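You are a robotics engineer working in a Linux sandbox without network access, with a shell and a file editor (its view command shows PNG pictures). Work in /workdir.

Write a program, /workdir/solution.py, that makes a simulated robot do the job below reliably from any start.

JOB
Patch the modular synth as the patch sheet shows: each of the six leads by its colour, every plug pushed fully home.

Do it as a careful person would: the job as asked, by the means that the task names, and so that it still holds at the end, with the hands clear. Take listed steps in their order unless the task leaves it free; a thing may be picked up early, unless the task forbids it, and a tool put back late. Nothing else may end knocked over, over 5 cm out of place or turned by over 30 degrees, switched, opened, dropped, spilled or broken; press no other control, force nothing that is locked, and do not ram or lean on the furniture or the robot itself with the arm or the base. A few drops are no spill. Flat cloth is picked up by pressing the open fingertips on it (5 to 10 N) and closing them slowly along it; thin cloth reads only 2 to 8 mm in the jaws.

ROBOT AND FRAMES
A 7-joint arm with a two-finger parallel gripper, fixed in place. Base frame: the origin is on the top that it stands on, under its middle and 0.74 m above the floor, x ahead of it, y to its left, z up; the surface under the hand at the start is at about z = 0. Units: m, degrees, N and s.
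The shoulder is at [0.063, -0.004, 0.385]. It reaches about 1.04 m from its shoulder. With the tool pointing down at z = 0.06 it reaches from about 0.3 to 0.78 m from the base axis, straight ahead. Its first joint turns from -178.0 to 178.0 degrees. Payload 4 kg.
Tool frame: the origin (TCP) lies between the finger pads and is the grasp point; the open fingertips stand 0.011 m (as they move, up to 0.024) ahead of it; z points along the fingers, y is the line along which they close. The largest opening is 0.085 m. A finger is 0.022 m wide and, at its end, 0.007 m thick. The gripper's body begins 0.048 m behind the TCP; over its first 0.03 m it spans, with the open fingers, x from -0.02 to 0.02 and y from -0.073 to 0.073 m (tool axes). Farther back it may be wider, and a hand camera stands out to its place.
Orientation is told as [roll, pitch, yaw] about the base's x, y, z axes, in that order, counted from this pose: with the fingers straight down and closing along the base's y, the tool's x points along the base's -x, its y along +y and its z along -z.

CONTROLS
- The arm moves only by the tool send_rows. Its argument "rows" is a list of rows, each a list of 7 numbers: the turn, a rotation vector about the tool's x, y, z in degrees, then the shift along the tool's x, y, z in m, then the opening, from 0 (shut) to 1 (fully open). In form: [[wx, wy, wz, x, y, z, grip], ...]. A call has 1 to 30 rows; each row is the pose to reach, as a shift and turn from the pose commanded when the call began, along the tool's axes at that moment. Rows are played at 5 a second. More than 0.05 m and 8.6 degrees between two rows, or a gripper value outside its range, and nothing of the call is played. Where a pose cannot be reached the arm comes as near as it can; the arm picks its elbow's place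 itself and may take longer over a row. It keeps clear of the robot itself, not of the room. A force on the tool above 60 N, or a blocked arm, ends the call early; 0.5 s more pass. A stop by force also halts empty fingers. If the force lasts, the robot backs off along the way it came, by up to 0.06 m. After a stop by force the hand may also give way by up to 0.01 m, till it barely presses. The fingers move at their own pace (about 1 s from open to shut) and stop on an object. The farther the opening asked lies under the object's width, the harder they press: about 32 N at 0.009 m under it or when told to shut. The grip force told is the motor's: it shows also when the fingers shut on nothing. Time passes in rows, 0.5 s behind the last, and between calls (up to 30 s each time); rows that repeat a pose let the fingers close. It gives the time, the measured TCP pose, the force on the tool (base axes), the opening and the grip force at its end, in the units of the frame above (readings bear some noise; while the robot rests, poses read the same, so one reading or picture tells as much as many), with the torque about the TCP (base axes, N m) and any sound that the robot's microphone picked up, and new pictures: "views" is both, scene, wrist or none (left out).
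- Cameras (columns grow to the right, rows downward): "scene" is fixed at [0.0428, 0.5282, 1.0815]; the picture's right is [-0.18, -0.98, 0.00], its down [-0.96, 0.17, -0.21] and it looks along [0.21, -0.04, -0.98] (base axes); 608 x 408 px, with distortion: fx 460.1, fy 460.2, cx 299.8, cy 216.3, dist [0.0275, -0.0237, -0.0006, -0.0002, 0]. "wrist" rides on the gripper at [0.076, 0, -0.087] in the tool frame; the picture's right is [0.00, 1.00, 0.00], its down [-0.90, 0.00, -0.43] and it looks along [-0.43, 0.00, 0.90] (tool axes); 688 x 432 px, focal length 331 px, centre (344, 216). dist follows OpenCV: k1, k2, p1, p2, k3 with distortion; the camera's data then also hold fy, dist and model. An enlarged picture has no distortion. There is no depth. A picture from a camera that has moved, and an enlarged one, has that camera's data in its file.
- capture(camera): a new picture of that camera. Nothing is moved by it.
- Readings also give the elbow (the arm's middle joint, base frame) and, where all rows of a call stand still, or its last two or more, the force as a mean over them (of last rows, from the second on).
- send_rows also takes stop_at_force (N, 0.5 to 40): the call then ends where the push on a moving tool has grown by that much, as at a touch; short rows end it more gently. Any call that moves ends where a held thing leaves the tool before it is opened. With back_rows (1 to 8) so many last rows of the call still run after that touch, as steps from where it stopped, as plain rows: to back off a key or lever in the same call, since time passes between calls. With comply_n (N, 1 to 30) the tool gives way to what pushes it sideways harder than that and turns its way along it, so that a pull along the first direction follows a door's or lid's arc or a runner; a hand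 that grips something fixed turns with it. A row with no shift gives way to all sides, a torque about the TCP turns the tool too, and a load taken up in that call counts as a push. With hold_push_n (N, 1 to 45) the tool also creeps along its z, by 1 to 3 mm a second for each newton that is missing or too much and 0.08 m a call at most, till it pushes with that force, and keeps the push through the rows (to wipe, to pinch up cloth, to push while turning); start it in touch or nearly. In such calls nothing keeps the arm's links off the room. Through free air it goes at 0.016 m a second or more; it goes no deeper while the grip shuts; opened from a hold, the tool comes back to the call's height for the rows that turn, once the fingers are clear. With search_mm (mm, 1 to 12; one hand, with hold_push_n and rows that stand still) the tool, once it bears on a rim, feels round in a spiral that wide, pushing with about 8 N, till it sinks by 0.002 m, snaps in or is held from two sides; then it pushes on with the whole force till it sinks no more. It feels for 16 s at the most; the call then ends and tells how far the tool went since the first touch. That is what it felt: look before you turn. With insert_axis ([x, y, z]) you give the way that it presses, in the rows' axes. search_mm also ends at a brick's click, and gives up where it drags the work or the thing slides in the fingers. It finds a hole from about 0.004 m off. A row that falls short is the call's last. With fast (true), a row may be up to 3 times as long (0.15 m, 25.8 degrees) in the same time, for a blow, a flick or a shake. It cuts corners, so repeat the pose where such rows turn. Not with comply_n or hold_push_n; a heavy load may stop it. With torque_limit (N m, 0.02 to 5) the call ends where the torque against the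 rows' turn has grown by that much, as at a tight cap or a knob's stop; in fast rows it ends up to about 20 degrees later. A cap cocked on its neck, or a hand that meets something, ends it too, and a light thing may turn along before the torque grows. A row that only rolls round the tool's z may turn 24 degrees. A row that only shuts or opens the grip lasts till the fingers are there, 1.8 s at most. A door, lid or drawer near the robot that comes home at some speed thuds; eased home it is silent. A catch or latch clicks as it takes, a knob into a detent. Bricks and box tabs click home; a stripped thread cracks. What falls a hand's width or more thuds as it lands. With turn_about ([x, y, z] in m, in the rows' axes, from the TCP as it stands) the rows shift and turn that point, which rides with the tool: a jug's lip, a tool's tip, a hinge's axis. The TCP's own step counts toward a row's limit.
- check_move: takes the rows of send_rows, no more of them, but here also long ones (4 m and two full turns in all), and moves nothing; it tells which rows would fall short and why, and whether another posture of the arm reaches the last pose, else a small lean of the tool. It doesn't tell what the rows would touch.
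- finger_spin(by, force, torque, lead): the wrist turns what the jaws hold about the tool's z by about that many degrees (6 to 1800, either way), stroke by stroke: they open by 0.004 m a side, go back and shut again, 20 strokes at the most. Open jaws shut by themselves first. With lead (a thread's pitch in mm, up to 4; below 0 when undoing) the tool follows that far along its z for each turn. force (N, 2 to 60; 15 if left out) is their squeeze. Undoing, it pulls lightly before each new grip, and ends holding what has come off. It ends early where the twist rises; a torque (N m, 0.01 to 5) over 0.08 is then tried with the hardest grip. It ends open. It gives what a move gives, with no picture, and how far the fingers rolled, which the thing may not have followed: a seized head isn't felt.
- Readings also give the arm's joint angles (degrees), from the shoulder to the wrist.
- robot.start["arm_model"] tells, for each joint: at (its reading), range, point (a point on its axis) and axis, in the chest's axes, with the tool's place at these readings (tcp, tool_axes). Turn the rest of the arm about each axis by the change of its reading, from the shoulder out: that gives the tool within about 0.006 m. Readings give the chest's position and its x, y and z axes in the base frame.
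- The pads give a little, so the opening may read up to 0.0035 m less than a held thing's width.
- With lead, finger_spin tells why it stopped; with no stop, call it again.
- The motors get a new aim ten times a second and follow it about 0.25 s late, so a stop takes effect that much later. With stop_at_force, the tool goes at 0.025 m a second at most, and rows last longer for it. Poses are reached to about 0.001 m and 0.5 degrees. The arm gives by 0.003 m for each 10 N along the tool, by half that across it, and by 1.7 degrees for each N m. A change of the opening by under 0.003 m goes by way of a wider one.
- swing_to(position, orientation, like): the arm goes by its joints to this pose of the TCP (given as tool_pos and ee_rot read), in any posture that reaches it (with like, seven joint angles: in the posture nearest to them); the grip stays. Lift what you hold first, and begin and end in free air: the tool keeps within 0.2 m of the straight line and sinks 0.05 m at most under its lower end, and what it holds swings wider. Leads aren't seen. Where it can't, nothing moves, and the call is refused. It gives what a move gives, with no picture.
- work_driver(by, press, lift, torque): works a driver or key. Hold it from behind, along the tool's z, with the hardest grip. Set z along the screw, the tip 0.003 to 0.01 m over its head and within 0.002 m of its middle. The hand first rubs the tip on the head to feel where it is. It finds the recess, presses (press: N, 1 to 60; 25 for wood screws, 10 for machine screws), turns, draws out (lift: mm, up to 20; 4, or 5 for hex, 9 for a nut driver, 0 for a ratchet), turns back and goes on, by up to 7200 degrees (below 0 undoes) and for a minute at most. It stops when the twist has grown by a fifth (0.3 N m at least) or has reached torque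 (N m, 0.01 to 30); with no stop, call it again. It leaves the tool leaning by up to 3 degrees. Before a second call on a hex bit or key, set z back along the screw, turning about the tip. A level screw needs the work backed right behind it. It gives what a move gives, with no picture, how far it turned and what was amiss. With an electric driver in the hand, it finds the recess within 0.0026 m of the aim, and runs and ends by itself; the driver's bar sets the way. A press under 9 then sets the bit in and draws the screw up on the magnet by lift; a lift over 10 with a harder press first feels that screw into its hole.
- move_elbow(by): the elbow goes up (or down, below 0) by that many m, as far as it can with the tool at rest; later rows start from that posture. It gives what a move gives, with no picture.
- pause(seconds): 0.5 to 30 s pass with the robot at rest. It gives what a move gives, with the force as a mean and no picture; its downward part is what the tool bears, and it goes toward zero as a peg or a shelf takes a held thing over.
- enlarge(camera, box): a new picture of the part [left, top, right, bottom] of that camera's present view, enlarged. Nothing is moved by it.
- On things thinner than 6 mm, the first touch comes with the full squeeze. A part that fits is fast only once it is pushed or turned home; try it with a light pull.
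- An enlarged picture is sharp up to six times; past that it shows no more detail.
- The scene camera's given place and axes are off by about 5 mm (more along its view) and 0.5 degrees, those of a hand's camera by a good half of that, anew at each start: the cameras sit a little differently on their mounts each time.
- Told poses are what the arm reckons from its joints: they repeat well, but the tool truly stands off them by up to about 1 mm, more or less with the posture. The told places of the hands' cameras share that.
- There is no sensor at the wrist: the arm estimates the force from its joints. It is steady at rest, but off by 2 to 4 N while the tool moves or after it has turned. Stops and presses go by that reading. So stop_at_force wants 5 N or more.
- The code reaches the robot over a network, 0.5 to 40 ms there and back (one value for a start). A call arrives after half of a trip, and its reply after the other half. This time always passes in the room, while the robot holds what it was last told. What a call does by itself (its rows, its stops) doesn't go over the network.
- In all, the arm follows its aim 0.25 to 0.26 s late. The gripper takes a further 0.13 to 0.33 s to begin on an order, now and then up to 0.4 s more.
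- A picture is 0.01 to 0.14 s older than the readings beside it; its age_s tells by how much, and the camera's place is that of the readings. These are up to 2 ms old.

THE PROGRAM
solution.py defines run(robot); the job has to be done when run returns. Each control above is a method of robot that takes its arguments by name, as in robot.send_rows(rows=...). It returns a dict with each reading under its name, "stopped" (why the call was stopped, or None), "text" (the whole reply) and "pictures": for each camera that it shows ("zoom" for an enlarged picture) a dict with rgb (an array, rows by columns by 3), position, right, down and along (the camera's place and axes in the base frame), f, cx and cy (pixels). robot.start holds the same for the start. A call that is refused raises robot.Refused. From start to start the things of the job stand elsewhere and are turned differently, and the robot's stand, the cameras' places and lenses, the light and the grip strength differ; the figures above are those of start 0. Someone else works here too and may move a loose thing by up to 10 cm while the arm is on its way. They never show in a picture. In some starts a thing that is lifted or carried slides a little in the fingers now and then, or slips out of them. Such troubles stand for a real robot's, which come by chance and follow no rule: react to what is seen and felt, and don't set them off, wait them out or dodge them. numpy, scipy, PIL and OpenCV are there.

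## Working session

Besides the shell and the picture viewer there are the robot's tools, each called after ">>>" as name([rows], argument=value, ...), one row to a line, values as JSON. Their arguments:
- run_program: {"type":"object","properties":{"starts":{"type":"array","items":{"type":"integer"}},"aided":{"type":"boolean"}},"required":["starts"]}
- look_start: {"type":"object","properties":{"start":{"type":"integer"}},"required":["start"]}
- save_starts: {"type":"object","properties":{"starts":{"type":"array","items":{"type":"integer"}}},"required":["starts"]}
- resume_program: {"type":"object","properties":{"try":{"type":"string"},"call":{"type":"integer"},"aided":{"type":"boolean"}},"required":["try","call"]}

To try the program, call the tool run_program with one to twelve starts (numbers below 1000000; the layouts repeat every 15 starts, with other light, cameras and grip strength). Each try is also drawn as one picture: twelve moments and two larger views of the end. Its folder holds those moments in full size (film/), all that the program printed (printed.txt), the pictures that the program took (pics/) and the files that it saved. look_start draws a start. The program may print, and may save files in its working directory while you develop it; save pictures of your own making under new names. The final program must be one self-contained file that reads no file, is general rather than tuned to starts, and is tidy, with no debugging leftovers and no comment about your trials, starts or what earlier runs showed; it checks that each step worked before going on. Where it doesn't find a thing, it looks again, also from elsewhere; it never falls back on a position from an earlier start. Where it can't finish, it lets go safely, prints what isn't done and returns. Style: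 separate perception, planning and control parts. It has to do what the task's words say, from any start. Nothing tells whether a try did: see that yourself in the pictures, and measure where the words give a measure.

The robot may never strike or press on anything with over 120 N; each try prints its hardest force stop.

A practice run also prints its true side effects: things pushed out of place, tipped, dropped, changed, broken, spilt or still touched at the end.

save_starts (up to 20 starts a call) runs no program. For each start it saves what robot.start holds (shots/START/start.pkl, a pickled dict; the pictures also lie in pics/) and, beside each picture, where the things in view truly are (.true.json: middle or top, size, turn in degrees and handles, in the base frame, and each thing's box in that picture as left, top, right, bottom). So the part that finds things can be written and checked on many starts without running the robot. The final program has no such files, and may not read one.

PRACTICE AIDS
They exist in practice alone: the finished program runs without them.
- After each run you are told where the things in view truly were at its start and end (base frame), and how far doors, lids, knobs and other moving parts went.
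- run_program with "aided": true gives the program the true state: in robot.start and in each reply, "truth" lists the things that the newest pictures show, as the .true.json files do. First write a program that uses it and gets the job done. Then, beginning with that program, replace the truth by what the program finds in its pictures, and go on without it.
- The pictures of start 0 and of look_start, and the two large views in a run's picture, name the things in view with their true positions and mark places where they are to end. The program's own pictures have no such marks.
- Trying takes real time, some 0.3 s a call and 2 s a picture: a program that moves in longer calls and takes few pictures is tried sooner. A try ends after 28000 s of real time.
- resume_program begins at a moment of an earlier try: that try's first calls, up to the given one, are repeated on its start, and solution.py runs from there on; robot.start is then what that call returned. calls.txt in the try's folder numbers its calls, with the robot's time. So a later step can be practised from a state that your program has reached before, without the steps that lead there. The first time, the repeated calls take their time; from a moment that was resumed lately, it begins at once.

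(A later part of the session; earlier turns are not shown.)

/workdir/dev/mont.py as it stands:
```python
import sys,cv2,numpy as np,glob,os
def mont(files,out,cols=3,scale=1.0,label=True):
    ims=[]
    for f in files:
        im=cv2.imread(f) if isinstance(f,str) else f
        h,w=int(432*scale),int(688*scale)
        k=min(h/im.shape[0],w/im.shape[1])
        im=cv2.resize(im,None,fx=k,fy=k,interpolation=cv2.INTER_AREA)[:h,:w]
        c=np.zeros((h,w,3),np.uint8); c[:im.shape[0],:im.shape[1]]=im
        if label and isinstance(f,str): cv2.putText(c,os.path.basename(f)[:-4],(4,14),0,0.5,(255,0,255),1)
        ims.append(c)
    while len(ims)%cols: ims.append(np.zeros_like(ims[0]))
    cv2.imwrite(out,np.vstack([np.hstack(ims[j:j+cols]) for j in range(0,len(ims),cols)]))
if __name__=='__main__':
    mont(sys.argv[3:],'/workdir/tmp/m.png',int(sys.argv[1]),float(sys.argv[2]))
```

```bash
cd /workdir && cat src/o_transfer.py src/r_ctl.py src/t_job.py
```

```text
SLANTS = np.array([30, 34, 38, 43, 48, 54, 60]) * DEG
STEEP_SLANTS = np.array([80, 90, 70, 100, 60, 110, 50, 120, 40, 30]) * DEG
ROUTE_STEPS = 4


def grip_for(slant):
    """A plug in the tool frame, held with the given angle between its axis and the fingers.

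    The pads reach down to the plug's underside and leave its front face free.
    """
    axis, above = np.array([np.sin(slant), 0, np.cos(slant)]), np.array([np.cos(slant), 0, -np.sin(slant)])
    corners = PAD_CORNER * np.array([[1, 1, 1], [-1, 1, 1]])
    free = np.interp(slant / DEG, (30, 60, 80, 120), (5 * MM, 3.5 * MM, 1 * MM, 3 * MM))
    return Plug((corners[1] @ axis + free) * axis + ((corners @ above).min() + BODY_RADIUS) * above, axis)


def holding(held, plug, side):
    """The tool pose that puts the held plug in the place of `plug`, with the jaws closing along `side`."""
    on_tool = np.column_stack([held.axis, JAW_AXIS, np.cross(held.axis, JAW_AXIS)])
    axes = np.column_stack([plug.axis, side, np.cross(plug.axis, side)]) @ on_tool.T
    return Pose(plug.face - axes @ held.face, axes)


def carrying(held, face, lean, dip=90 * DEG):
    """The tool pose that holds a plug at `face`, its pin dipping from the azimuth `lean`."""
    return holding(held, Plug(face, heading(lean, -dip)), heading(lean - 90 * DEG))


def backed_off(pose, by):
    return pose.shifted(-by * pose.R[:, 2])


def approach_to(grasp, held):
    """The pose from which a plug is looked at closely, the pose just over it, and the grasp itself."""
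    return [backed_off(grasp, 85 * MM), grasp.shifted(grasp.R @ np.cross(JAW_AXIS, held.axis) * 20 * MM), grasp]


def sampled(waypoints):
    """Places and axes along straight lines through the waypoints."""
    shares = np.arange(1, ROUTE_STEPS + 1) / ROUTE_STEPS
    poses = waypoints[:1] + [a.toward(b, share) for a, b in zip(waypoints, waypoints[1:]) for share in shares]
    return np.array([pose.p for pose in poses]), np.array([pose.R for pose in poses])


def shortfall(value, wanted):
    return np.maximum(0, 1 - value / wanted) ** 2


@dataclass
class Transfer:
    """How a plug is picked up and which way the hand leans at the end."""
    cost: float
    slant: float
    roll: float
    lean: float
    posture: np.ndarray
    approach: list


def strain_along(room, q, p, R):
    """The cost of following each path from each posture (infinite where the arm cannot), and the end postures."""
    kinematics = room.kinematics
    leeway, gap, jerk = np.full(len(q), np.inf), np.full(len(q), np.inf), np.zeros(len(q))
    for k in range(p.shape[1]):
        before, q = q, kinematics.follow(q, p[:, k], R[:, k])
        leeway, gap = np.minimum(leeway, kinematics.leeway(q)), np.minimum(gap, room.arm_gap(q))
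        jerk = np.maximum(jerk, np.abs(q - before).max(1))
    cost = 2 * shortfall(leeway, 15 * DEG) + 2 * shortfall(gap, 30 * MM) + jerk + 0.3 * q[:, 2] ** 2
    return np.where((leeway > 0) & (gap > 0) & (jerk < 60 * DEG), cost, np.inf)


def plan_transfer(room, current, plug, delivery, rolls=None, swing=True):
    """The best way to pick a plug up such that the delivery can follow without letting go; else None.

    Without `swing` the arm goes on from its current posture.
    """
    if rolls is None:
        rolls = np.arange(-150, 181, 30) * DEG if plug.axis[2] < -np.sin(40 * DEG) else [0.0]
    low_room = room.with_floor(min(room.floor, plug.middle[2] - 12 * MM))
    level = unit(np.cross(plug.axis, UP))
    best, slants = None, delivery.SLANTS
    for slant in slants:
        held = grip_for(slant)
        slant_cost = delivery.SLANT_COST * abs(slant - slants[0])
        if best and best.cost < slant_cost + 1.5:
            break
        leans = delivery.leans(room, held)
        options = []
        for roll in rolls:
            grasp = holding(held, plug, turn(roll * plug.axis) @ level)
            approach = approach_to(grasp, held)
            gaps = low_room.hand_gap(*sampled(approach[:2] + [grasp.toward(approach[1], 0.2)]), PICK_OPENING)
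            for lean, lean_cost in leans if gaps.min() > 0 else []:
                route = delivery.route(held, approach[1], lean)
                gap = low_room.hand_gap(*sampled(approach[1:2] + route), 2 * BODY_RADIUS).min()
                if gap > 0:
                    options.append((slant_cost + lean_cost + abs(roll), roll, lean, approach, route))
        if not options:
            continue
        lead_in = [] if swing else [room.kinematics.pose_at(current)]
        p, R = map(np.array, zip(*[sampled(lead_in + [o[3][0], o[3][2]] + o[4]) for o in options]))
        if swing:
            q, index = room.kinematics.postures(p[:, 0], R[:, 0], SWIVELS)
        else:
            q, index = np.tile(current, (len(p), 1)), np.arange(len(p))
        if not len(q):
            continue
        cost = (np.array([option[0] for option in options])[index] + strain_along(room, q, p[index], R[index])
                + 0.15 * posture_cost(room.kinematics, q, current))
        k = np.argmin(cost)
        if cost[k] < (best.cost if best else np.inf):
            _, roll, lean, approach, _ = options[index[k]]
            best = Transfer(cost[k], slant, roll, lean, q[k], approach)
    return best


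class Insertion:
    """The delivery of a plug to a jack.

    The lead's other plug is either seated at the point `anchor`, or hangs free and is laid down as `laid`.
    """

    SLANTS, SLANT_COST = SLANTS, 8
    HOVER = PIN_LENGTH + 5 * MM
    OVER_LOOPS = 75 * MM
    HANGING = 0.2  # how far the free plug's tip hangs under the held one
    OVERHANG = 60 * MM  # and how far behind it

    def __init__(self, synth, jack, anchor=None, laid=None):
        self.synth, self.jack, self.anchor, self.laid = synth, jack, anchor, laid
        self.place = synth.to_base(jack_place(jack))

    def leans(self, room, held):
        """The ways that the hand can lean at the jack, each with its cost."""
        liked = azimuth_of(self.synth.R[:, 1]) + (-30 if self.anchor is None else 45) * DEG
        offsets = np.arange(-165, 181, 15) * DEG
        poses = [carrying(held, self.place + 3 * MM * UP, liked + offset) for offset in offsets]
        gaps = room.hand_gap(np.array([q.p for q in poses]), np.array([q.R for q in poses]), RELEASE_OPENING)
        costs = offsets ** 2 + 3 * shortfall(gaps, 6 * MM)
        return [(liked + offsets[k], costs[k]) for k in np.argsort(costs) if gaps[k] > 0][:8]

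    def route(self, held, start, lean):
        """The tool's poses from `start` to just over the jack."""
        plug = held.carried_by(start)
        end = [carrying(held, self.place + height * UP, lean) for height in (self.OVER_LOOPS, self.HOVER)]
        if self.anchor is not None:
            lift = max(self.place[2] + self.OVER_LOOPS - plug.face[2], 0)
            lifted = start.shifted(lift * UP + 0.15 * (self.anchor - plug.face) * [1, 1, 0])
            return [lifted, lifted.toward(end[0], 0.5)] + end
        height = self.place[2] + self.OVER_LOOPS + self.HANGING
        over_spot = self.laid.point(PIN_LENGTH) - BODY_RADIUS * UP + self.OVERHANG * heading(lean)
        lifted = Pose(start.p, start.R @ turn(-max(0, 45 * DEG + np.arcsin(plug.axis[2])) * JAW_AXIS))
        lifted = lifted.shifted((height - held.carried_by(lifted).face[2]) * UP - 0.1 * plug.axis * [1, 1, 0])
        high = carrying(held, np.r_[over_spot[:2], height], lean, 60 * DEG)
        touch = carrying(held, over_spot + self.HANGING * UP, lean, 60 * DEG)
        return [start.toward(lifted, 0.5), lifted, lifted.toward(high, 0.5), high, touch] + end


class Regrip:
    """The delivery of a plug that cannot be picked up at a slant fit for plugging.

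    It is set down as `laid`, and the hand sinks round it with the jaws ajar to the grip of the transfer `onward`.
    """

    SLANTS, SLANT_COST = STEEP_SLANTS, 2
    PLAY = 1.2 * MM

    def __init__(self, laid, onward, insertion):
        self.laid, self.onward, self.insertion = laid, onward, insertion

    def leans(self, room, held):
        return [(self.onward.lean, 0.0)]

    def around(self, held):
        return carrying(held, self.laid.face + self.PLAY * UP, azimuth_of(self.laid.axis), 0.0)

    def set_down(self, held, start):
        height = self.insertion.place[2] + 30 * MM
        lifted = start.shifted(max(height - held.carried_by(start).face[2], 0) * UP)
        over = self.around(held).shifted((height - self.laid.face[2]) * UP)
        return [lifted, lifted.toward(over, 0.5), over, self.around(held)]

    def pivot(self, held):
        slants = np.linspace(np.arctan2(held.axis[0], held.axis[2]), self.onward.slant, 7)
        return [self.around(grip_for(slant)) for slant in slants[1:]]

    def route(self, held, start, lean):
        onward = self.insertion.route(grip_for(self.onward.slant), self.onward.approach[1], lean)
        return self.set_down(held, start) + self.pivot(held)[1::2] + onward


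# ----------------------------------------------------------------------------------------------------
# Control
# ----------------------------------------------------------------------------------------------------

class Arm:
    """Moves the robot in the base frame and takes its pictures."""

    ROW_TIME, MOST_ROWS, TURN_SPEED = 0.2, 30, 40 * DEG

    def __init__(self, robot):
        self.robot = robot
        self.reading = robot.start
        self.aim = self.pose
        self.opening = min(self.width, FULL_OPENING)
        self.mount = np.zeros(6)
        self.lens = View(robot.start["pictures"]["wrist"])
        self.camera = Pose(self.pose.to_local(self.lens.told.p), self.pose.R.T @ self.lens.told.R)

    @property
    def pose(self):
        axes = Rotation.from_euler("xyz", self.reading["ee_rot"], degrees=True).as_matrix() @ TOOL_DOWN
        return Pose(np.array(self.reading["tool_pos"], float), axes)

    @property
    def posture(self):
        return np.radians(self.reading["joint angles"])

    @property
    def width(self):
        return self.reading["gripper_width"]

    def _send(self, poses, **options):
        rows = [[*np.degrees(rotvec_of(self.aim.R.T @ pose.R)), *self.aim.to_local(pose.p), self.opening / FULL_OPENING]
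                for pose in poses]
        self.reading = self.robot.send_rows(rows=np.array(rows).tolist(), **options)
        self.aim = self.pose if self.reading["stopped"] else poses[-1]
        return not self.reading["stopped"]

    def move(self, waypoints, speed=0.2, opening=None, blend=2, **options):
        """Goes through the poses in straight lines, easing in and out.  Tells whether it got there."""
        if opening is not None:
            self.opening = opening
        poses = path_rows([self.aim] + list(waypoints), speed * self.ROW_TIME, self.TURN_SPEED * self.ROW_TIME, blend)
        calls = -(-len(poses) // self.MOST_ROWS)
        size = -(-len(poses) // calls)
        for k in range(0, len(poses), size):
            if not self._send(poses[k:k + size], **options):
                return False
        return True

    def set_opening(self, opening):
        self.opening = opening
        self._send([self.aim])

    def swing(self, pose, posture):
        angles = Rotation.from_matrix(pose.R @ TOOL_DOWN).as_euler("xyz", degrees=True)
        try:
            self.reading = self.robot.swing_to(position=pose.p.tolist(), orientation=angles.tolist(),
                                               like=np.degrees(posture).tolist())
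        except self.robot.Refused:
            return False
        self.aim = self.pose if self.reading["stopped"] else pose
        return not self.reading["stopped"]

    def look(self):
        return self._wrist_view(self.robot.capture(camera="wrist")["pictures"]["wrist"])

    def look_closely(self, point, half):
        """An enlarged view that shows `half` to each side of a point."""
        pixel, depth = self.lens.project(self.lens.told.to_base(self.camera.to_local(self.pose.to_local(point)))), \
            distance(point, self.pose.to_base(self.camera.p))
        size = np.array(self.lens.visible.shape[::-1])
        reach = min(half * self.lens.focal[0] / depth, size.min() / 2)
        pixel = np.clip(pixel, reach, size - reach)
        box = np.r_[pixel - reach, pixel + reach].round().astype(int).tolist()
        return self._wrist_view(self.robot.enlarge(camera="wrist", box=box)["pictures"]["zoom"])

    def press_down(self, force, search):
        """Feels for a hole under the held pin and pushes into it.  Tells whether something snapped in."""
        self._send([self.aim] * 10, hold_push_n=force, search_mm=search / MM, insert_axis=(-UP @ self.aim.R).tolist())
        self.aim = self.pose
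        return "snap" in self.reading["text"].partition("heard:")[2].partition("\n")[0]

    def _wrist_view(self, picture):
        view = View(picture, self.mount)
        view.mask_fingers(self.pose, self.width)
        return view


# ----------------------------------------------------------------------------------------------------
# The job
# ----------------------------------------------------------------------------------------------------

class Patcher:
    """Does the job step by step, and keeps what is known about the scene."""

    def __init__(self, robot):
        self.robot = robot
        self.arm = Arm(robot)
        self.kinematics = Kinematics(robot.start)
        self.room = Room(self.kinematics)
        self.synth, self.patch = None, {}
        self.loose = {}
        self.seated = set()

    def go_to(self, posture):
        route = plan_swing(self.room, self.arm.posture, posture, self.arm.opening)
        if not route or not all(self.arm.swing(self.kinematics.pose_at(q), q) for q in route):
            raise Setback("the arm found no way")

    def views_of(self, target, lines):
        """Pictures of a point from about the given vectors, as far as the arm can take them."""
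        views = []
        for line in lines:
            posture = plan_view(self.room, self.arm.posture, self.arm.camera, target, line, self.arm.opening,
                                [view.camera.p - target for view in views])
            if posture is not None:
                self.go_to(posture)
                views.append(self.arm.look())
        return views

    def survey(self):
        arm, room = self.arm, self.room
        rough, _ = spot_synth(View(self.robot.start["pictures"]["scene"]))
        arm.move([arm.aim.shifted(max(0.38 - arm.aim.p[2], 0) * UP)], opening=PICK_OPENING)
        u, v = rough.R[:, 0], rough.R[:, 1]
        views = self.views_of(rough.to_base([0.03, 0.3, 0.05]), [0.4 * UP - 0.25 * v + side * u for side in (-0.1, 0.1)])
        sheet = read_sheet(*views)
        self.patch = sheet.patch
        room.add_sheet(sheet)
        room.add_synth(rough)
        room.floor = room.CLUTTER_HEIGHT
        views = self.views_of(rough.to_base([0.126, 0.02, 0]), [0.25 * unit(w) for w in (UP, UP + 0.7 * v, UP - 0.7 * u)])
        self.synth, arm.mount, miss = fit_synth(views, rough)
        room.add_synth(self.synth)
        centre = self.synth.to_base([-0.2, 0.17, -0.04])
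        views = self.views_of(centre, [0.3 * unit(UP + side * u) for side in (0.25, -0.25)])
        for colour in HUES:
            self.loose[colour] = PlugFinder(views, colour).search(centre, 0.2, np.arange(6, 24, 4) * MM)[0]

    def look_at_plug(self, colour, plug, hover):
        views = []
        for side in (-1, 1):
            self.arm.move([hover.shifted(side * 35 * MM * hover.R[:, 1])], opening=PICK_OPENING)
            views.append(self.arm.look_closely(plug.middle, 50 * MM))
        finder = PlugFinder(views, colour)
        return finder.refine(finder.search(plug.middle, 40 * MM)[0])

    def pick(self, colour, plug, delivery):
        arm, room = self.arm, self.room
        plan = plan_transfer(room, arm.posture, plug, delivery)
        self.go_to(plan.posture)
        plug = self.look_at_plug(colour, plug, plan.approach[0])
        plan = plan_transfer(room, arm.posture, plug, delivery, swing=False)
        arm.move(plan.approach[1:2], speed=0.12)
        arm.move([plan.approach[2].shifted(-0.7 * MM * UP)], speed=0.025, stop_at_force=12)
        arm.aim = arm.pose
        arm.set_opening(0.0)
        held = plug.seen_from(arm.pose)
        held = Plug(held.face * [1, 0, 1], unit(held.axis * [1, 0, 1]))
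        arm.move(plan.approach[1:2], speed=0.1)
        arm.look_closely(arm.pose.to_base(held.middle), 35 * MM)
        return held, plan

    def insert(self, held, delivery, lean):
        arm = self.arm
        arm.move(delivery.route(held, arm.aim, lean), speed=0.14, blend=4)
        arm.look_closely(arm.pose.to_base(held.middle), 35 * MM)
        snapped = arm.press_down(15, 5 * MM)
        depth = held.carried_by(arm.pose).face[2] - delivery.place[2]
        if not snapped:
            raise Setback(f"no snap {depth}")
        arm.set_opening(RELEASE_OPENING)
        clear = backed_off(arm.aim, 45 * MM)
        arm.move([clear, clear.shifted(50 * MM * UP + 20 * MM * heading(lean))], speed=0.1)
        arm.set_opening(PICK_OPENING)
        self.seated.add(delivery.jack)
        self.room.add_plug(delivery.jack, Plug(delivery.place, -UP))

    def regrip(self, colour, held, delivery):
        arm = self.arm
        arm.move(delivery.set_down(held, arm.aim), speed=0.1)
        arm.set_opening(12 * MM)
        arm.look_closely(delivery.laid.middle, 35 * MM)
        arm.move(delivery.pivot(held), speed=0.1)
        arm.look_closely(delivery.laid.middle, 35 * MM)
        arm.move([arm.aim.shifted(-1.5 * MM * UP)], blend=1)
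        arm.set_opening(0.0)
        held = delivery.laid.seen_from(arm.pose)
        held = Plug(held.face * [1, 0, 1], unit(held.axis * [1, 0, 1]))
        arm.move([arm.aim.shifted(20 * MM * UP)], speed=0.1)
        arm.look_closely(arm.pose.to_base(held.middle), 35 * MM)
        return held

    def find(self, colour, centre):
        u, v = self.synth.R[:, 0], self.synth.R[:, 1]
        views = self.views_of(centre, [0.22 * unit(UP + 0.3 * v + side * u) for side in (0.25, -0.25)])
        return PlugFinder(views, colour).search(centre, 0.1)
```

```bash
cd /workdir && cat dev/log.py dev/lib.py dev/e5.py dev/e6.py
```

```text
np.set_printoptions(precision=4,suppress=True,linewidth=200)
_LOG=open('log.txt','a'); _J=[None]
def L(*a): print(*a,file=_LOG,flush=True)
def _S(): return _J[0].synth if _J[0] is not None and _J[0].synth is not None else Pose(np.zeros(3),np.eye(3))
def _mm(p): return '('+' '.join(f'{x*1000:.1f}' for x in p)+')'
def _f(x):
    S=_S()
    if isinstance(x,Plug):
        if abs(x.face[1])<1e-9: return f"Held[{_mm(x.face)} {np.arctan2(x.axis[0],x.axis[2])/DEG:.1f} s{x.score:.2f}]"
        l=x.seen_from(S); return f"Plug[c{_mm(l.point(-.009))} az{azimuth_of(l.axis)/DEG%360:.0f} dip{-np.arcsin(l.axis[2])/DEG:.0f} s{x.score:.2f}]"
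    if isinstance(x,Transfer): return f"Transfer[c{x.cost:.1f} slant{x.slant/DEG:.0f} roll{x.roll/DEG:.0f} lean{(x.lean-azimuth_of(S.R[:,0]))/DEG%360:.0f} {np.degrees(x.posture).round().astype(int)}]"
    if isinstance(x,Pose): return f"Pose[{x.p} {azimuth_of(x.R[:,0])/DEG:.1f}]"
    if isinstance(x,Sheet): return f"Sheet[{x.frame.p} {x.pitch:.4f} {x.patch}]"
    if isinstance(x,(list,tuple)): return '['+', '.join(map(_f,x[:4]))+']'
    if isinstance(x,float): return f'{x:.4f}'
    if isinstance(x,(str,int,np.ndarray,type(None),np.bool_,set)): return str(x)
    return type(x).__name__
def _truth(T,colour):
    S=_S()
    for t in T:
        if colour and t['name'].startswith(colour):
            if 'plug' in t['name']: L(f"        true {colour} c{_mm(S.to_local(t['centre']))} az{(t['yaw']+90-azimuth_of(S.R[:,0])/DEG)%180:.0f}|{(t['yaw']+90-azimuth_of(S.R[:,0])/DEG)%180+180:.0f} dip{90-t.get('tilt',0)} tool{_mm(_J[0].arm.pose.to_local(t['centre']))}")
class Logged:
    def __init__(s,r):
        s._r=r; s.start=r.start; s.Refused=r.Refused; s.n=0; s.truth=r.start.get('truth'); s.colour=None; s.last=r.start
    def __getattr__(s,name):
        f=getattr(s._r,name)
        def g(**kw):
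            import pickle
            try: r=f(**kw)
            except s.Refused as e:
                L('   REFUSED',name,e); raise
            s.n+=1
            if 'tool_pos' in r:
                s.last=r
                extra=[l for l in r['text'].split('\n') if not l.startswith(('clock','tool_pos','ee_rot','contact_f','mean f','moment','gripper_w','grip_f','joint','elbow','chest'))]
                L(f"      #{s.n} {name}{len(kw['rows']) if 'rows' in kw else ''} t={r['clock']} p={_mm(_S().to_local(r['tool_pos']))} F={r['contact_force']} w={r['gripper_width']} q={[round(x) for x in r['joint angles']]}",*extra)
            else: L(f"      #{s.n} {name}")
            if r.get('pictures'):
                k,pic=next(iter(r['pictures'].items())); j=_J[0]
                cv2.imwrite(f'v{s.n:03d}.png',np.asarray(pic['rgb'])[...,::-1])
                pickle.dump(dict(pic={a:b for a,b in pic.items() if a!='rgb'},kind=k,truth=r.get('truth'),colour=s.colour,tool=(j.arm.pose.p,j.arm.pose.R),width=j.arm.width,mount=j.arm.mount,synth=(_S().p,_S().R),stack=list(_STACK),seated=set(j.seated)),open(f'v{s.n:03d}.pkl','wb'))
                if r.get('truth'): s.truth=r['truth']; _truth(r['truth'],s.colour)
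            return r
        return g
_STACK=[]
def _wrap(f,name):
    def g(*a,**k):
        import time
        t=time.process_time(); _STACK.append(name)
        for x in a:
            if isinstance(x,str) and x in HUES and _J[0]: _J[0].robot.colour=x
        try: r=f(*a,**k)
        except Setback as e:
            L(' '*len(_STACK)+name,'SETBACK',e); raise
        finally: _STACK.pop()
        L(' '*len(_STACK),name,*[_f(x) for x in a if isinstance(x,(str,tuple))],'->',_f(r),f'{time.process_time()-t:.1f}s')
        return r
    return g
for _n in ('plan_transfer','fit_synth','read_sheet','plan_lay'):
    if _n in globals(): globals()[_n]=_wrap(globals()[_n],_n)
for _n,_v in list(vars(Patcher).items()):
    if callable(_v) and not isinstance(_v,staticmethod) and _n not in ('__init__','go_to','views_of'): setattr(Patcher,_n,_wrap(_v,_n))
_init=Patcher.__init__
def _i(s,robot):
    _init(s,Logged(robot)); _J[0]=s
Patcher.__init__=_i

def save_state(j,name,**extra):
    import pickle
    def enc(x):
        if isinstance(x,Pose): return ('Pose',x.p,x.R)
        if isinstance(x,Plug): return ('Plug',x.face,x.axis,x.score)
        if isinstance(x,dict): return {k:enc(v) for k,v in x.items()}
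        if isinstance(x,tuple): return ('tuple',*map(enc,x))
        if isinstance(x,list): return list(map(enc,x))
        return x
    d={k:enc(v) for k,v in vars(j).items() if k not in('robot','arm','kinematics','room')}
    pickle.dump(dict(j=d,room=enc(dict(floor=j.room.floor,boxes=j.room.boxes,rods=j.room.rods)),arm=enc(dict(aim=j.arm.aim,opening=j.arm.opening,mount=j.arm.mount)),reading=j.arm.reading,start=j.robot.start,n=j.robot.n,extra=enc(extra)),open(f'state_{name}.pkl','wb'))
    L('SAVED',name,'call',j.robot.n)
def load_state(robot,path):
    import pickle
    def dec(x):
        if isinstance(x,tuple): return Pose(*x[1:]) if x[0]=='Pose' else Plug(*x[1:]) if x[0]=='Plug' else tuple(map(dec,x[1:]))
        if isinstance(x,dict): return {k:dec(v) for k,v in x.items()}
        if isinstance(x,list): return list(map(dec,x))
        return x
    d=pickle.load(open(path,'rb'))
    class R:
        start=d['start']; Refused=robot.Refused
        def __getattr__(s,n): return getattr(robot,n)
    j=Patcher(R()); vars(j).update(dec(d['j'])); vars(j.room).update(dec(d['room'])); vars(j.arm).update(dec(d['arm'])); j.arm.reading=d['reading']; j.robot.n=d['n']
    return j,dec(d['extra'])
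import glob,json,pickle,time,sys,os
for f in sorted(glob.glob('/workdir/src/[a-y]_*.py')): exec(compile(open(f).read(),f,'exec'))
np.set_printoptions(precision=4,suppress=True,linewidth=170)
from mont import mont
def load(f):
    c=json.load(open(f[:-4]+'.json')); c['rgb']=cv2.imread(f)[...,::-1].copy(); return c
def bgr(v): return np.ascontiguousarray((v.rgb[...,::-1]*255).astype(np.uint8))
def poly(im,v,P,col=(0,255,0),closed=False): cv2.polylines(im,[(v.project(np.array(P,float))*16).clip(-1e6,1e6).astype(np.int32)],closed,col,1,cv2.LINE_AA,4)
CAMERA=Pose(np.array([0.0757,0,-0.0873]),Rotation.from_matrix(np.array([[0,1,0],[-.9032,0,-.4293],[-.4293,0,.9032]]).T).as_matrix())
def wview(f,mount=np.zeros(6),w=0.02):
    v=View(load(f),np.array(mount)); R=v.told.R@CAMERA.R.T; v.tool=Pose(v.told.p-R@CAMERA.p,R)
    if w is not None: v.mask_fingers(v.tool,w)
    return v
def drawplug(im,v,p,col=(255,0,255)):
    side=unit(np.cross(p.axis,p.face-v.camera.p))
    pts=[(14,0),(0,0),(0,5.5),(-23,5.5),(-25,3.5),(-32,2.7),(-32,-2.7),(-25,-3.5),(-23,-5.5),(0,-5.5),(0,0)]
    poly(im,v,[p.point(a*MM)+side*r*MM for a,r in pts],col)
def lview(f,mount=None):
    d=pickle.load(open(f[:-4]+'.pkl','rb')); p=dict(d['pic'],rgb=cv2.imread(f[:-4]+'.png')[...,::-1].copy())
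    v=View(p,d['mount'] if mount is None else mount); v.mask_fingers(Pose(*d['tool']),d['width']); v.d=d; v.S=Pose(*d['synth']); return v
def true_plugs(v,colour):
    out=[]
    for t in v.d['truth'] or []:
        if t['name']==colour+' patch plug':
            az,dip=(t['yaw']+90)*DEG,(90-t.get('tilt',0))*DEG
            out.append([Plug(np.array(t['centre'])+0.009*a,a) for a in (heading(az,-dip),-heading(az,-dip))])
    return out
def run(robot):
    j,_=load_state(robot,'/workdir/runs/008_start0/state_orange.pkl'); S=j.synth; arm=j.arm
    for c in ('orange','purple','blue','red','green','yellow'):
        save_state(j,c)
        out,inn=j.patch[c]
        ax=-S.R[:,0]; tip=jack_place(inn)+[-0.19,0.015,0]
        if tip[0]<-0.045: tip[2]=-0.05
        else: tip[0]=max(tip[0],0.005)
        laid=Plug(S.to_base(tip)+BODY_RADIUS*UP-PIN_LENGTH*ax,ax)
        d=Insertion(S,inn,laid=laid); L('want',_f(laid))
        held,plan=j.pick(c,j.loose[c],d)
        j.insert(held,d,plan.lean)
        def find(at): return [p for p in j.find(c,at) if distance(p.face,S.to_base(jack_place(inn)))>0.03][0]
        p=find(laid.middle)
        d=Insertion(S,out,anchor=d.place)
        t=plan_transfer(j.room,arm.posture,p,d)
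        if t is None or t.cost>4.5:
            ax=S.R@heading(225*DEG)
            laid=Plug(S.to_base([max(0.01,inn[1]*0.028-0.15),0.015,BODY_RADIUS]),ax); L('want',_f(laid))
            e=Regrip(laid,plan_transfer(j.room,arm.posture,laid,d),d)
            held,plan=j.pick(c,p,e)
            held=j.regrip(c,held,e)
        else: held,plan=j.pick(c,p,d)
        j.insert(held,d,plan.lean)
        j.views_of(d.place,[0.25*UP])
def run(robot):
    j,_=load_state(robot,'/workdir/runs/008_start0/state_orange.pkl'); S=j.synth; arm=j.arm
    held=grip_for(30*DEG)
    for c,off in (('orange',20),('blue',-30),('red',40),('green',-50)):
        p=j.loose[c]
        g=carrying(held,p.face,azimuth_of(p.axis),0.0); A=approach_to(g,held)
        if c=='orange':
            q,_=j.kinematics.postures(A[0].p[None],A[0].R[None],np.array([-15*DEG,15*DEG])); j.go_to(q[np.argmin(np.abs(q-np.radians([76,75,-20,71,-98,-77,37])).sum(1))])
        p=j.look_at_plug(c,p,A[0])
        az=azimuth_of(p.axis)+off*DEG
        f=p.point(-0.017)+0.017*heading(az); f[2]=0.0138
        g=carrying(held,f,az,0.0); A=approach_to(g,held)
        arm.move(A[1:2],speed=0.12,opening=0.034)
        arm.move(A[2:],speed=0.025,stop_at_force=12)
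        arm.look_closely(p.middle,0.035)
        arm.set_opening(0.0)
        arm.move(A[1:2],speed=0.1)
        L('EXPECT',_mm(held.point(-.009)),(az-azimuth_of(S.R[:,0]))/DEG%360)
        arm.look_closely(arm.pose.to_base(held.middle),0.035)
        arm.move([carrying(held,p.face+0.002*UP,azimuth_of(p.axis),0.0)],speed=0.1); arm.set_opening(0.022); arm.move([arm.aim.shifted(0.04*UP)])
```

View /workdir/start0/pics/000_scene.png

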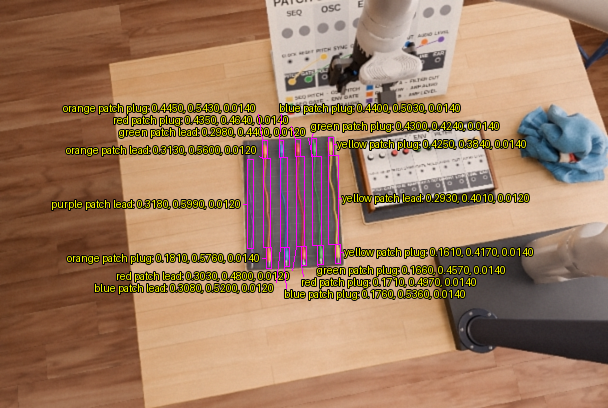

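```bash
cd /workdir && ls runs/008_start0 runs/009_start0 runs/010_start0 | head -120; cat runs/009_start0/log.txt | cut -c1-220
```

```text
runs/008_start0:
calls.txt
film
film.png
log.txt
pics
printed.txt
solution.py
state_orange.pkl
v003.pkl
v003.png
v005.pkl
v005.png
v007.pkl
v007.png
v009.pkl
v009.png
v011.pkl
v011.png
v013.pkl
v013.png
v015.pkl
v015.png
v019.pkl
v019.png
v021.pkl
v021.png
v026.pkl
v026.png
v029.pkl
v029.png
v035.pkl
v035.png
v037.pkl
v037.png
v040.pkl
v040.png
v042.pkl
v042.png
v047.pkl
v047.png
v052.pkl
v052.png
v054.pkl
v054.png

runs/009_start0:
calls.txt
film
film.png
log.txt
pics
printed.txt
solution.py
state_orange.pkl
v019.pkl
v019.png
v021.pkl
v021.png
v026.pkl
v026.png
v029.pkl
v029.png
v035.pkl
v035.png
v037.pkl
v037.png
v040.pkl
v040.png
v042.pkl
v042.png
v047.pkl
v047.png
v050.pkl
v050.png
v052.pkl
v052.png
v056.pkl
v056.png
v058.pkl
v058.png

runs/010_start0:
calls.txt
film
film.png
log.txt
pics
printed.txt
solution.py
v019.pkl
v019.png
v021.pkl
v021.png
v024.pkl
v024.png
v027.pkl
v027.png
v032.pkl
v032.png
v034.pkl
v034.png
v037.pkl
v037.png
v040.pkl
v040.png
v045.pkl
v045.png
v047.pkl
v047.png
v050.pkl
v050.png
v053.pkl
v053.png
v058.pkl
v058.png
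v060.pkl
v060.png
v063.pkl
v063.png
SAVED orange call 15
want Plug[c(57.0 55.0 5.5) az180 dip-0 s0.00]
  plan_transfer -> Transfer[c0.9 slant30 roll0 lean60 [ 76  75 -20  71 -98 -77  37]] 0.2s
      #16 swing_to t=26.4 p=(-544.1 123.6 301.8) F=[-0.3, -2.4, 7.8] w=0.0224 q=[61, 56, -11, 59, -50, 1, 55]
      #17 swing_to t=31.1 p=(-252.3 80.3 24.1) F=[-2.0, -2.0, 7.8] w=0.0224 q=[76, 75, -20, 71, -98, -76, 37]
      #18 send_rows3 t=32.2 p=(-287.0 83.7 23.4) F=[-3.0, -4.1, 5.4] w=0.0224 q=[77, 78, -20, 61, -99, -78, 44]
      #19 enlarge
        true orange c(-273.0 -93.6 -41.6) az83|263 dip0 tool(-152.9 33.6 -106.5)
        true orange c(-241.5 170.6 -41.6) az83|263 dip0 tool(-1.5 35.3 112.2)
      #20 send_rows4 t=33.6 p=(-217.7 76.6 24.2) F=[-1.5, -2.6, 6.5] w=0.0224 q=[75, 72, -19, 80, -96, -75, 30]
      #21 enlarge
        true orange c(-273.0 -93.6 -41.6) az83|263 dip0 tool(-153.9 -36.3 -106.6)
        true orange c(-241.5 170.6 -41.6) az83|263 dip0 tool(-2.4 -33.9 112.1)
  look_at_plug orange -> Plug[c(-240.7 170.3 -40.7) az84 dip3 s0.50] 0.5s
  plan_transfer -> Transfer[c0.4 slant30 roll0 lean60 [ 75  72 -19  80 -96 -75  30]] 0.1s
      #22 send_rows6 t=35.8 p=(-243.0 150.3 -3.9) F=[-2.8, -4.4, 7.6] w=0.0224 q=[71, 78, -16, 69, -93, -72, 37]
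      #23 send_rows7 t=37.8 p=(-242.6 149.0 -24.2) F=[-0.2, 2.4, -0.1] w=0.0224 q=[72, 81, -16, 68, -92, -71, 36]
      #24 send_rows1 t=39.1 p=(-242.5 148.9 -24.1) F=[0.1, 1.5, 1.2] w=0.0106 q=[72, 81, -16, 68, -92, -71, 36]
      #25 send_rows4 t=40.4 p=(-243.3 149.8 -3.8) F=[-0.9, 0.7, -1.6] w=0.0106 q=[71, 78, -16, 70, -93, -71, 37]
      #26 enlarge
        true orange c(-273.0 -91.6 -41.6) az84|264 dip0 tool(-164.5 -4.3 -183.1)
        true orange c(-241.5 171.6 -20.6) az83|263 dip0 tool(-2.1 -0.5 27.5)
 pick orange -> [Held[(2.3 -0.0 34.9) 30.0 s0.00], Transfer[c0.4 slant30 roll0 lean60 [ 75  72 -19  80 -96 -75  30]]] 0.8s
      #27 send_rows21 t=45.2 p=(-84.7 80.9 309.6) F=[1.3, 0.3, -1.9] w=0.0106 q=[25, 34, -54, 82, -145, -78, 79]
      #28 send_rows21 t=49.9 p=(231.0 54.3 51.2) F=[3.4, -1.3, -0.6] w=0.0106 q=[-33, 60, -49, 115, -149, -50, 116]
      #29 enlarge
        true orange c(27.4 16.1 7.4) az163|343 dip17 tool(-95.2 -157.3 105.0)
        true orange c(223.2 40.2 28.4) az69|249 dip86 tool(-2.4 0.2 27.8)
      #30 send_rows10 t=55.1 p=(232.0 54.4 29.6) F=[1.2, 0.2, -0.9] w=0.0106 q=[-32, 65, -48, 112, -148, -52, 118] the tool went since the first touch: [0.0016, -0.0009, -0.0073] heard: snap stopped in row 10: it sank an
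      #31 send_rows1 t=56.2 p=(232.0 54.5 29.5) F=[2.4, 0.1, -2.1] w=0.0167 q=[-32, 65, -48, 112, -148, -52, 118]
      #32 send_rows7 t=58.1 p=(253.5 92.9 117.7) F=[2.7, 0.1, -3.8] w=0.0167 q=[-37, 57, -55, 104, -156, -67, 123]
      #33 send_rows1 t=59.0 p=(253.4 92.8 117.6) F=[2.6, 0.2, -3.9] w=0.0217 q=[-37, 57, -55, 104, -156, -67, 123]
 insert -> None 0.1s
      #34 swing_to t=61.7 p=(71.6 37.0 136.0) F=[3.3, -1.3, -1.1] w=0.0217 q=[0, 32, -43, 124, -160, -31, 105]
      #35 capture
        true orange c(13.4 19.0 5.4) az165|345 dip0 tool(-15.3 -31.5 139.8)
        true orange c(223.2 39.2 8.4) az70|250 dip89 tool(68.9 157.4 98.8)
      #36 swing_to t=63.6 p=(48.4 37.4 136.1) F=[1.5, -2.5, -3.2] w=0.0217 q=[25, 36, -33, 109, -155, -54, 127]
      #37 capture
        true orange c(13.4 19.0 5.4) az165|345 dip0 tool(13.2 -55.7 123.9)
        true orange c(223.2 39.2 8.4) az70|250 dip89 tool(-36.4 146.9 154.9)
 find orange -> [Plug[c(14.3 19.4 6.6) az166 dip1 s0.32], Plug[c(11.8 24.1 14.4) az229 dip61 s0.25], Plug[c(131.8 -19.5 -7.8) az276 dip57 s0.22], Plug[c(-18.4 95.3 1.4) az84 dip-2 s0.15]] 0.6s
 plan_transfer -> None 0.1s
want Plug[c(80.4 21.4 5.5) az225 dip-0 s0.00]
 plan_transfer -> Transfer[c1.4 slant34 roll0 lean135 [-26  69 -37  97  -5  62 135]] 0.1s
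  plan_transfer -> Transfer[c0.9 slant80 roll0 lean135 [ 46  26   0 131 -17  16  45]] 0.1s
      #38 swing_to t=72.2 p=(33.5 14.7 111.1) F=[2.9, 1.4, -1.7] w=0.0217 q=[45, 26, -1, 131, -15, 16, 44]
      #39 send_rows3 t=73.3 p=(25.5 -19.8 110.7) F=[0.7, 0.5, -0.9] w=0.0217 q=[52, 25, 0, 134, -16, 13, 39]
      #40 enlarge
        true orange c(13.4 19.0 5.4) az165|345 dip0 tool(4.7 34.6 107.4)
        true orange c(223.2 39.2 8.4) az70|250 dip89 tool(-190.6 106.6 73.4)
      #41 send_rows4 t=74.6 p=(42.0 48.7 110.4) F=[1.5, -0.3, -1.4] w=0.0217 q=[38, 28, -3, 127, -13, 18, 47]
      #42 enlarge
        true orange c(13.4 19.0 5.4) az165|345 dip0 tool(3.6 -35.7 106.9)
        true orange c(223.2 39.2 8.4) az70|250 dip89 tool(-191.6 36.3 72.9)
  look_at_plug orange -> Plug[c(14.1 19.3 2.9) az166 dip9 s0.49] 0.5s
  plan_transfer -> Transfer[c0.3 slant80 roll0 lean135 [ 38  28  -3 127 -13  18  47]] 0.1s
      #43 send_rows6 t=76.9 p=(15.0 19.1 43.5) F=[2.9, -1.5, -1.5] w=0.0217 q=[53, 40, 4, 123, -12, 16, 37]
      #44 send_rows7 t=78.8 p=(18.2 18.6 23.5) F=[0.8, 1.0, -0.4] w=0.0217 q=[52, 43, 3, 124, -12, 12, 38]
      #45 send_rows1 t=79.9 p=(18.2 18.6 23.7) F=[0.8, 0.3, 0.2] w=0.0106 q=[52, 43, 3, 124, -12, 12, 38]
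      #46 send_rows4 t=81.2 p=(14.7 18.5 43.3) F=[-0.4, 3.2, -2.3] w=0.0106 q=[54, 40, 4, 123, -12, 17, 36]
      #47 enlarge
        true orange c(10.4 20.0 24.4) az166|346 dip1 tool(4.2 0.4 19.0)
        true orange c(223.2 39.2 8.4) az70|250 dip89 tool(-198.3 69.7 31.2)
 pick orange -> [Held[(12.4 -0.0 22.4) 79.8 s0.00], Transfer[c0.3 slant80 roll0 lean135 [ 38  28  -3 127 -13  18  47]]] 0.6s
      #48 send_rows12 t=84.2 p=(85.8 26.1 25.9) F=[-1.2, 2.9, -4.5] w=0.0106 q=[19, 44, -18, 129, 15, 11, 87]
      #49 send_rows1 t=85.4 p=(85.5 26.2 26.0) F=[-1.1, 2.9, -4.6] w=0.011 q=[19, 44, -18, 129, 15, 11, 87]
      #50 enlarge
        true orange c(71.4 13.4 5.4) az42|222 dip0 tool(15.1 0.9 23.6)
        true orange c(223.2 39.2 8.4) az70|250 dip90 tool(-108.3 -87.8 -1.4)
      #51 send_rows8 t=87.6 p=(96.0 37.5 23.6) F=[1.3, 3.5, -2.2] w=0.0106 q=[-28, 80, -48, 105, 11, 48, 120]
      #52 enlarge
        true orange c(74.4 16.4 20.4) az26|206 dip-34 tool(14.2 0.3 26.8)
        true orange c(223.2 39.2 8.4) az70|250 dip90 tool(-63.9 -88.7 -67.0)
      #53 send_rows1 t=88.4 p=(96.1 37.0 22.5) F=[1.3, 3.5, -2.2] w=0.0106 q=[-28, 80, -48, 105, 11, 48, 120]
      #54 send_rows1 t=89.5 p=(96.0 37.0 22.4) F=[1.2, 3.5, -1.8] w=0.0106 q=[-28, 80, -48, 105, 11, 48, 120]
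      #55 send_rows3 t=90.6 p=(96.0 36.6 42.4) F=[1.5, 4.4, -1.7] w=0.0106 q=[-28, 78, -49, 106, 10, 49, 118]
      #56 enlarge
        true orange c(74.4 15.4 38.4) az27|207 dip-31 tool(13.6 0.2 27.3)
        true orange c(223.2 39.2 8.4) az70|250 dip90 tool(-79.9 -87.9 -57.0)
 regrip orange -> Held[(3.4 0.0 35.2) 34.0 s0.00] 0.1s
      #57 send_rows25 t=96.2 p=(183.4 11.9 50.6) F=[-1.4, 1.3, -0.7] w=0.0106 q=[35, 49, 1, 111, 6, 53, 5]
      #58 enlarge
        true orange c(186.4 10.0 20.4) az160|340 dip58 tool(14.1 0.7 26.9)
        true orange c(223.2 39.2 8.4) az70|250 dip90 tool(16.5 47.4 40.0)
      #59 send_rows10 t=103.8 p=(191.4 4.8 26.4) F=[0.4, 1.4, 1.2] w=0.0106 q=[35, 53, 1, 112, 7, 50, 4] the tool went since the first touch: [-0.0066, -0.0071, -0.0226] stopped in row 10: it sank and bears again, or is 
 insert SETBACK no snap -0.004437275415329456
```

```bash
cd /workdir && cat dev/mont.py; R=runs/009_start0; python dev/mont.py 4 0.9 $R/v019.png $R/v021.png $R/v026.png $R/v029.png $R/v040.png $R/v047.png runs/010_start0/v024.png runs/010_start0/v027.png; cp tmp/m.png tmp/m1.png;  python dev/mont.py 2 1 $R/v035.png $R/v037.png runs/008_start0/v013.png runs/008_start0/v015.png
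```

```text
import sys,cv2,numpy as np,glob,os
def mont(files,out,cols=3,scale=1.0,label=True):
    ims=[]
    for f in files:
        im=cv2.imread(f) if isinstance(f,str) else f
        h,w=int(432*scale),int(688*scale)
        k=min(h/im.shape[0],w/im.shape[1])
        im=cv2.resize(im,None,fx=k,fy=k,interpolation=cv2.INTER_AREA)[:h,:w]
        c=np.zeros((h,w,3),np.uint8); c[:im.shape[0],:im.shape[1]]=im
        if label and isinstance(f,str): cv2.putText(c,os.path.basename(f)[:-4],(4,14),0,0.5,(255,0,255),1)
        ims.append(c)
    while len(ims)%cols: ims.append(np.zeros_like(ims[0]))
    cv2.imwrite(out,np.vstack([np.hstack(ims[j:j+cols]) for j in range(0,len(ims),cols)]))
if __name__=='__main__':
    mont(sys.argv[3:],'/workdir/tmp/m.png',int(sys.argv[1]),float(sys.argv[2]))
```

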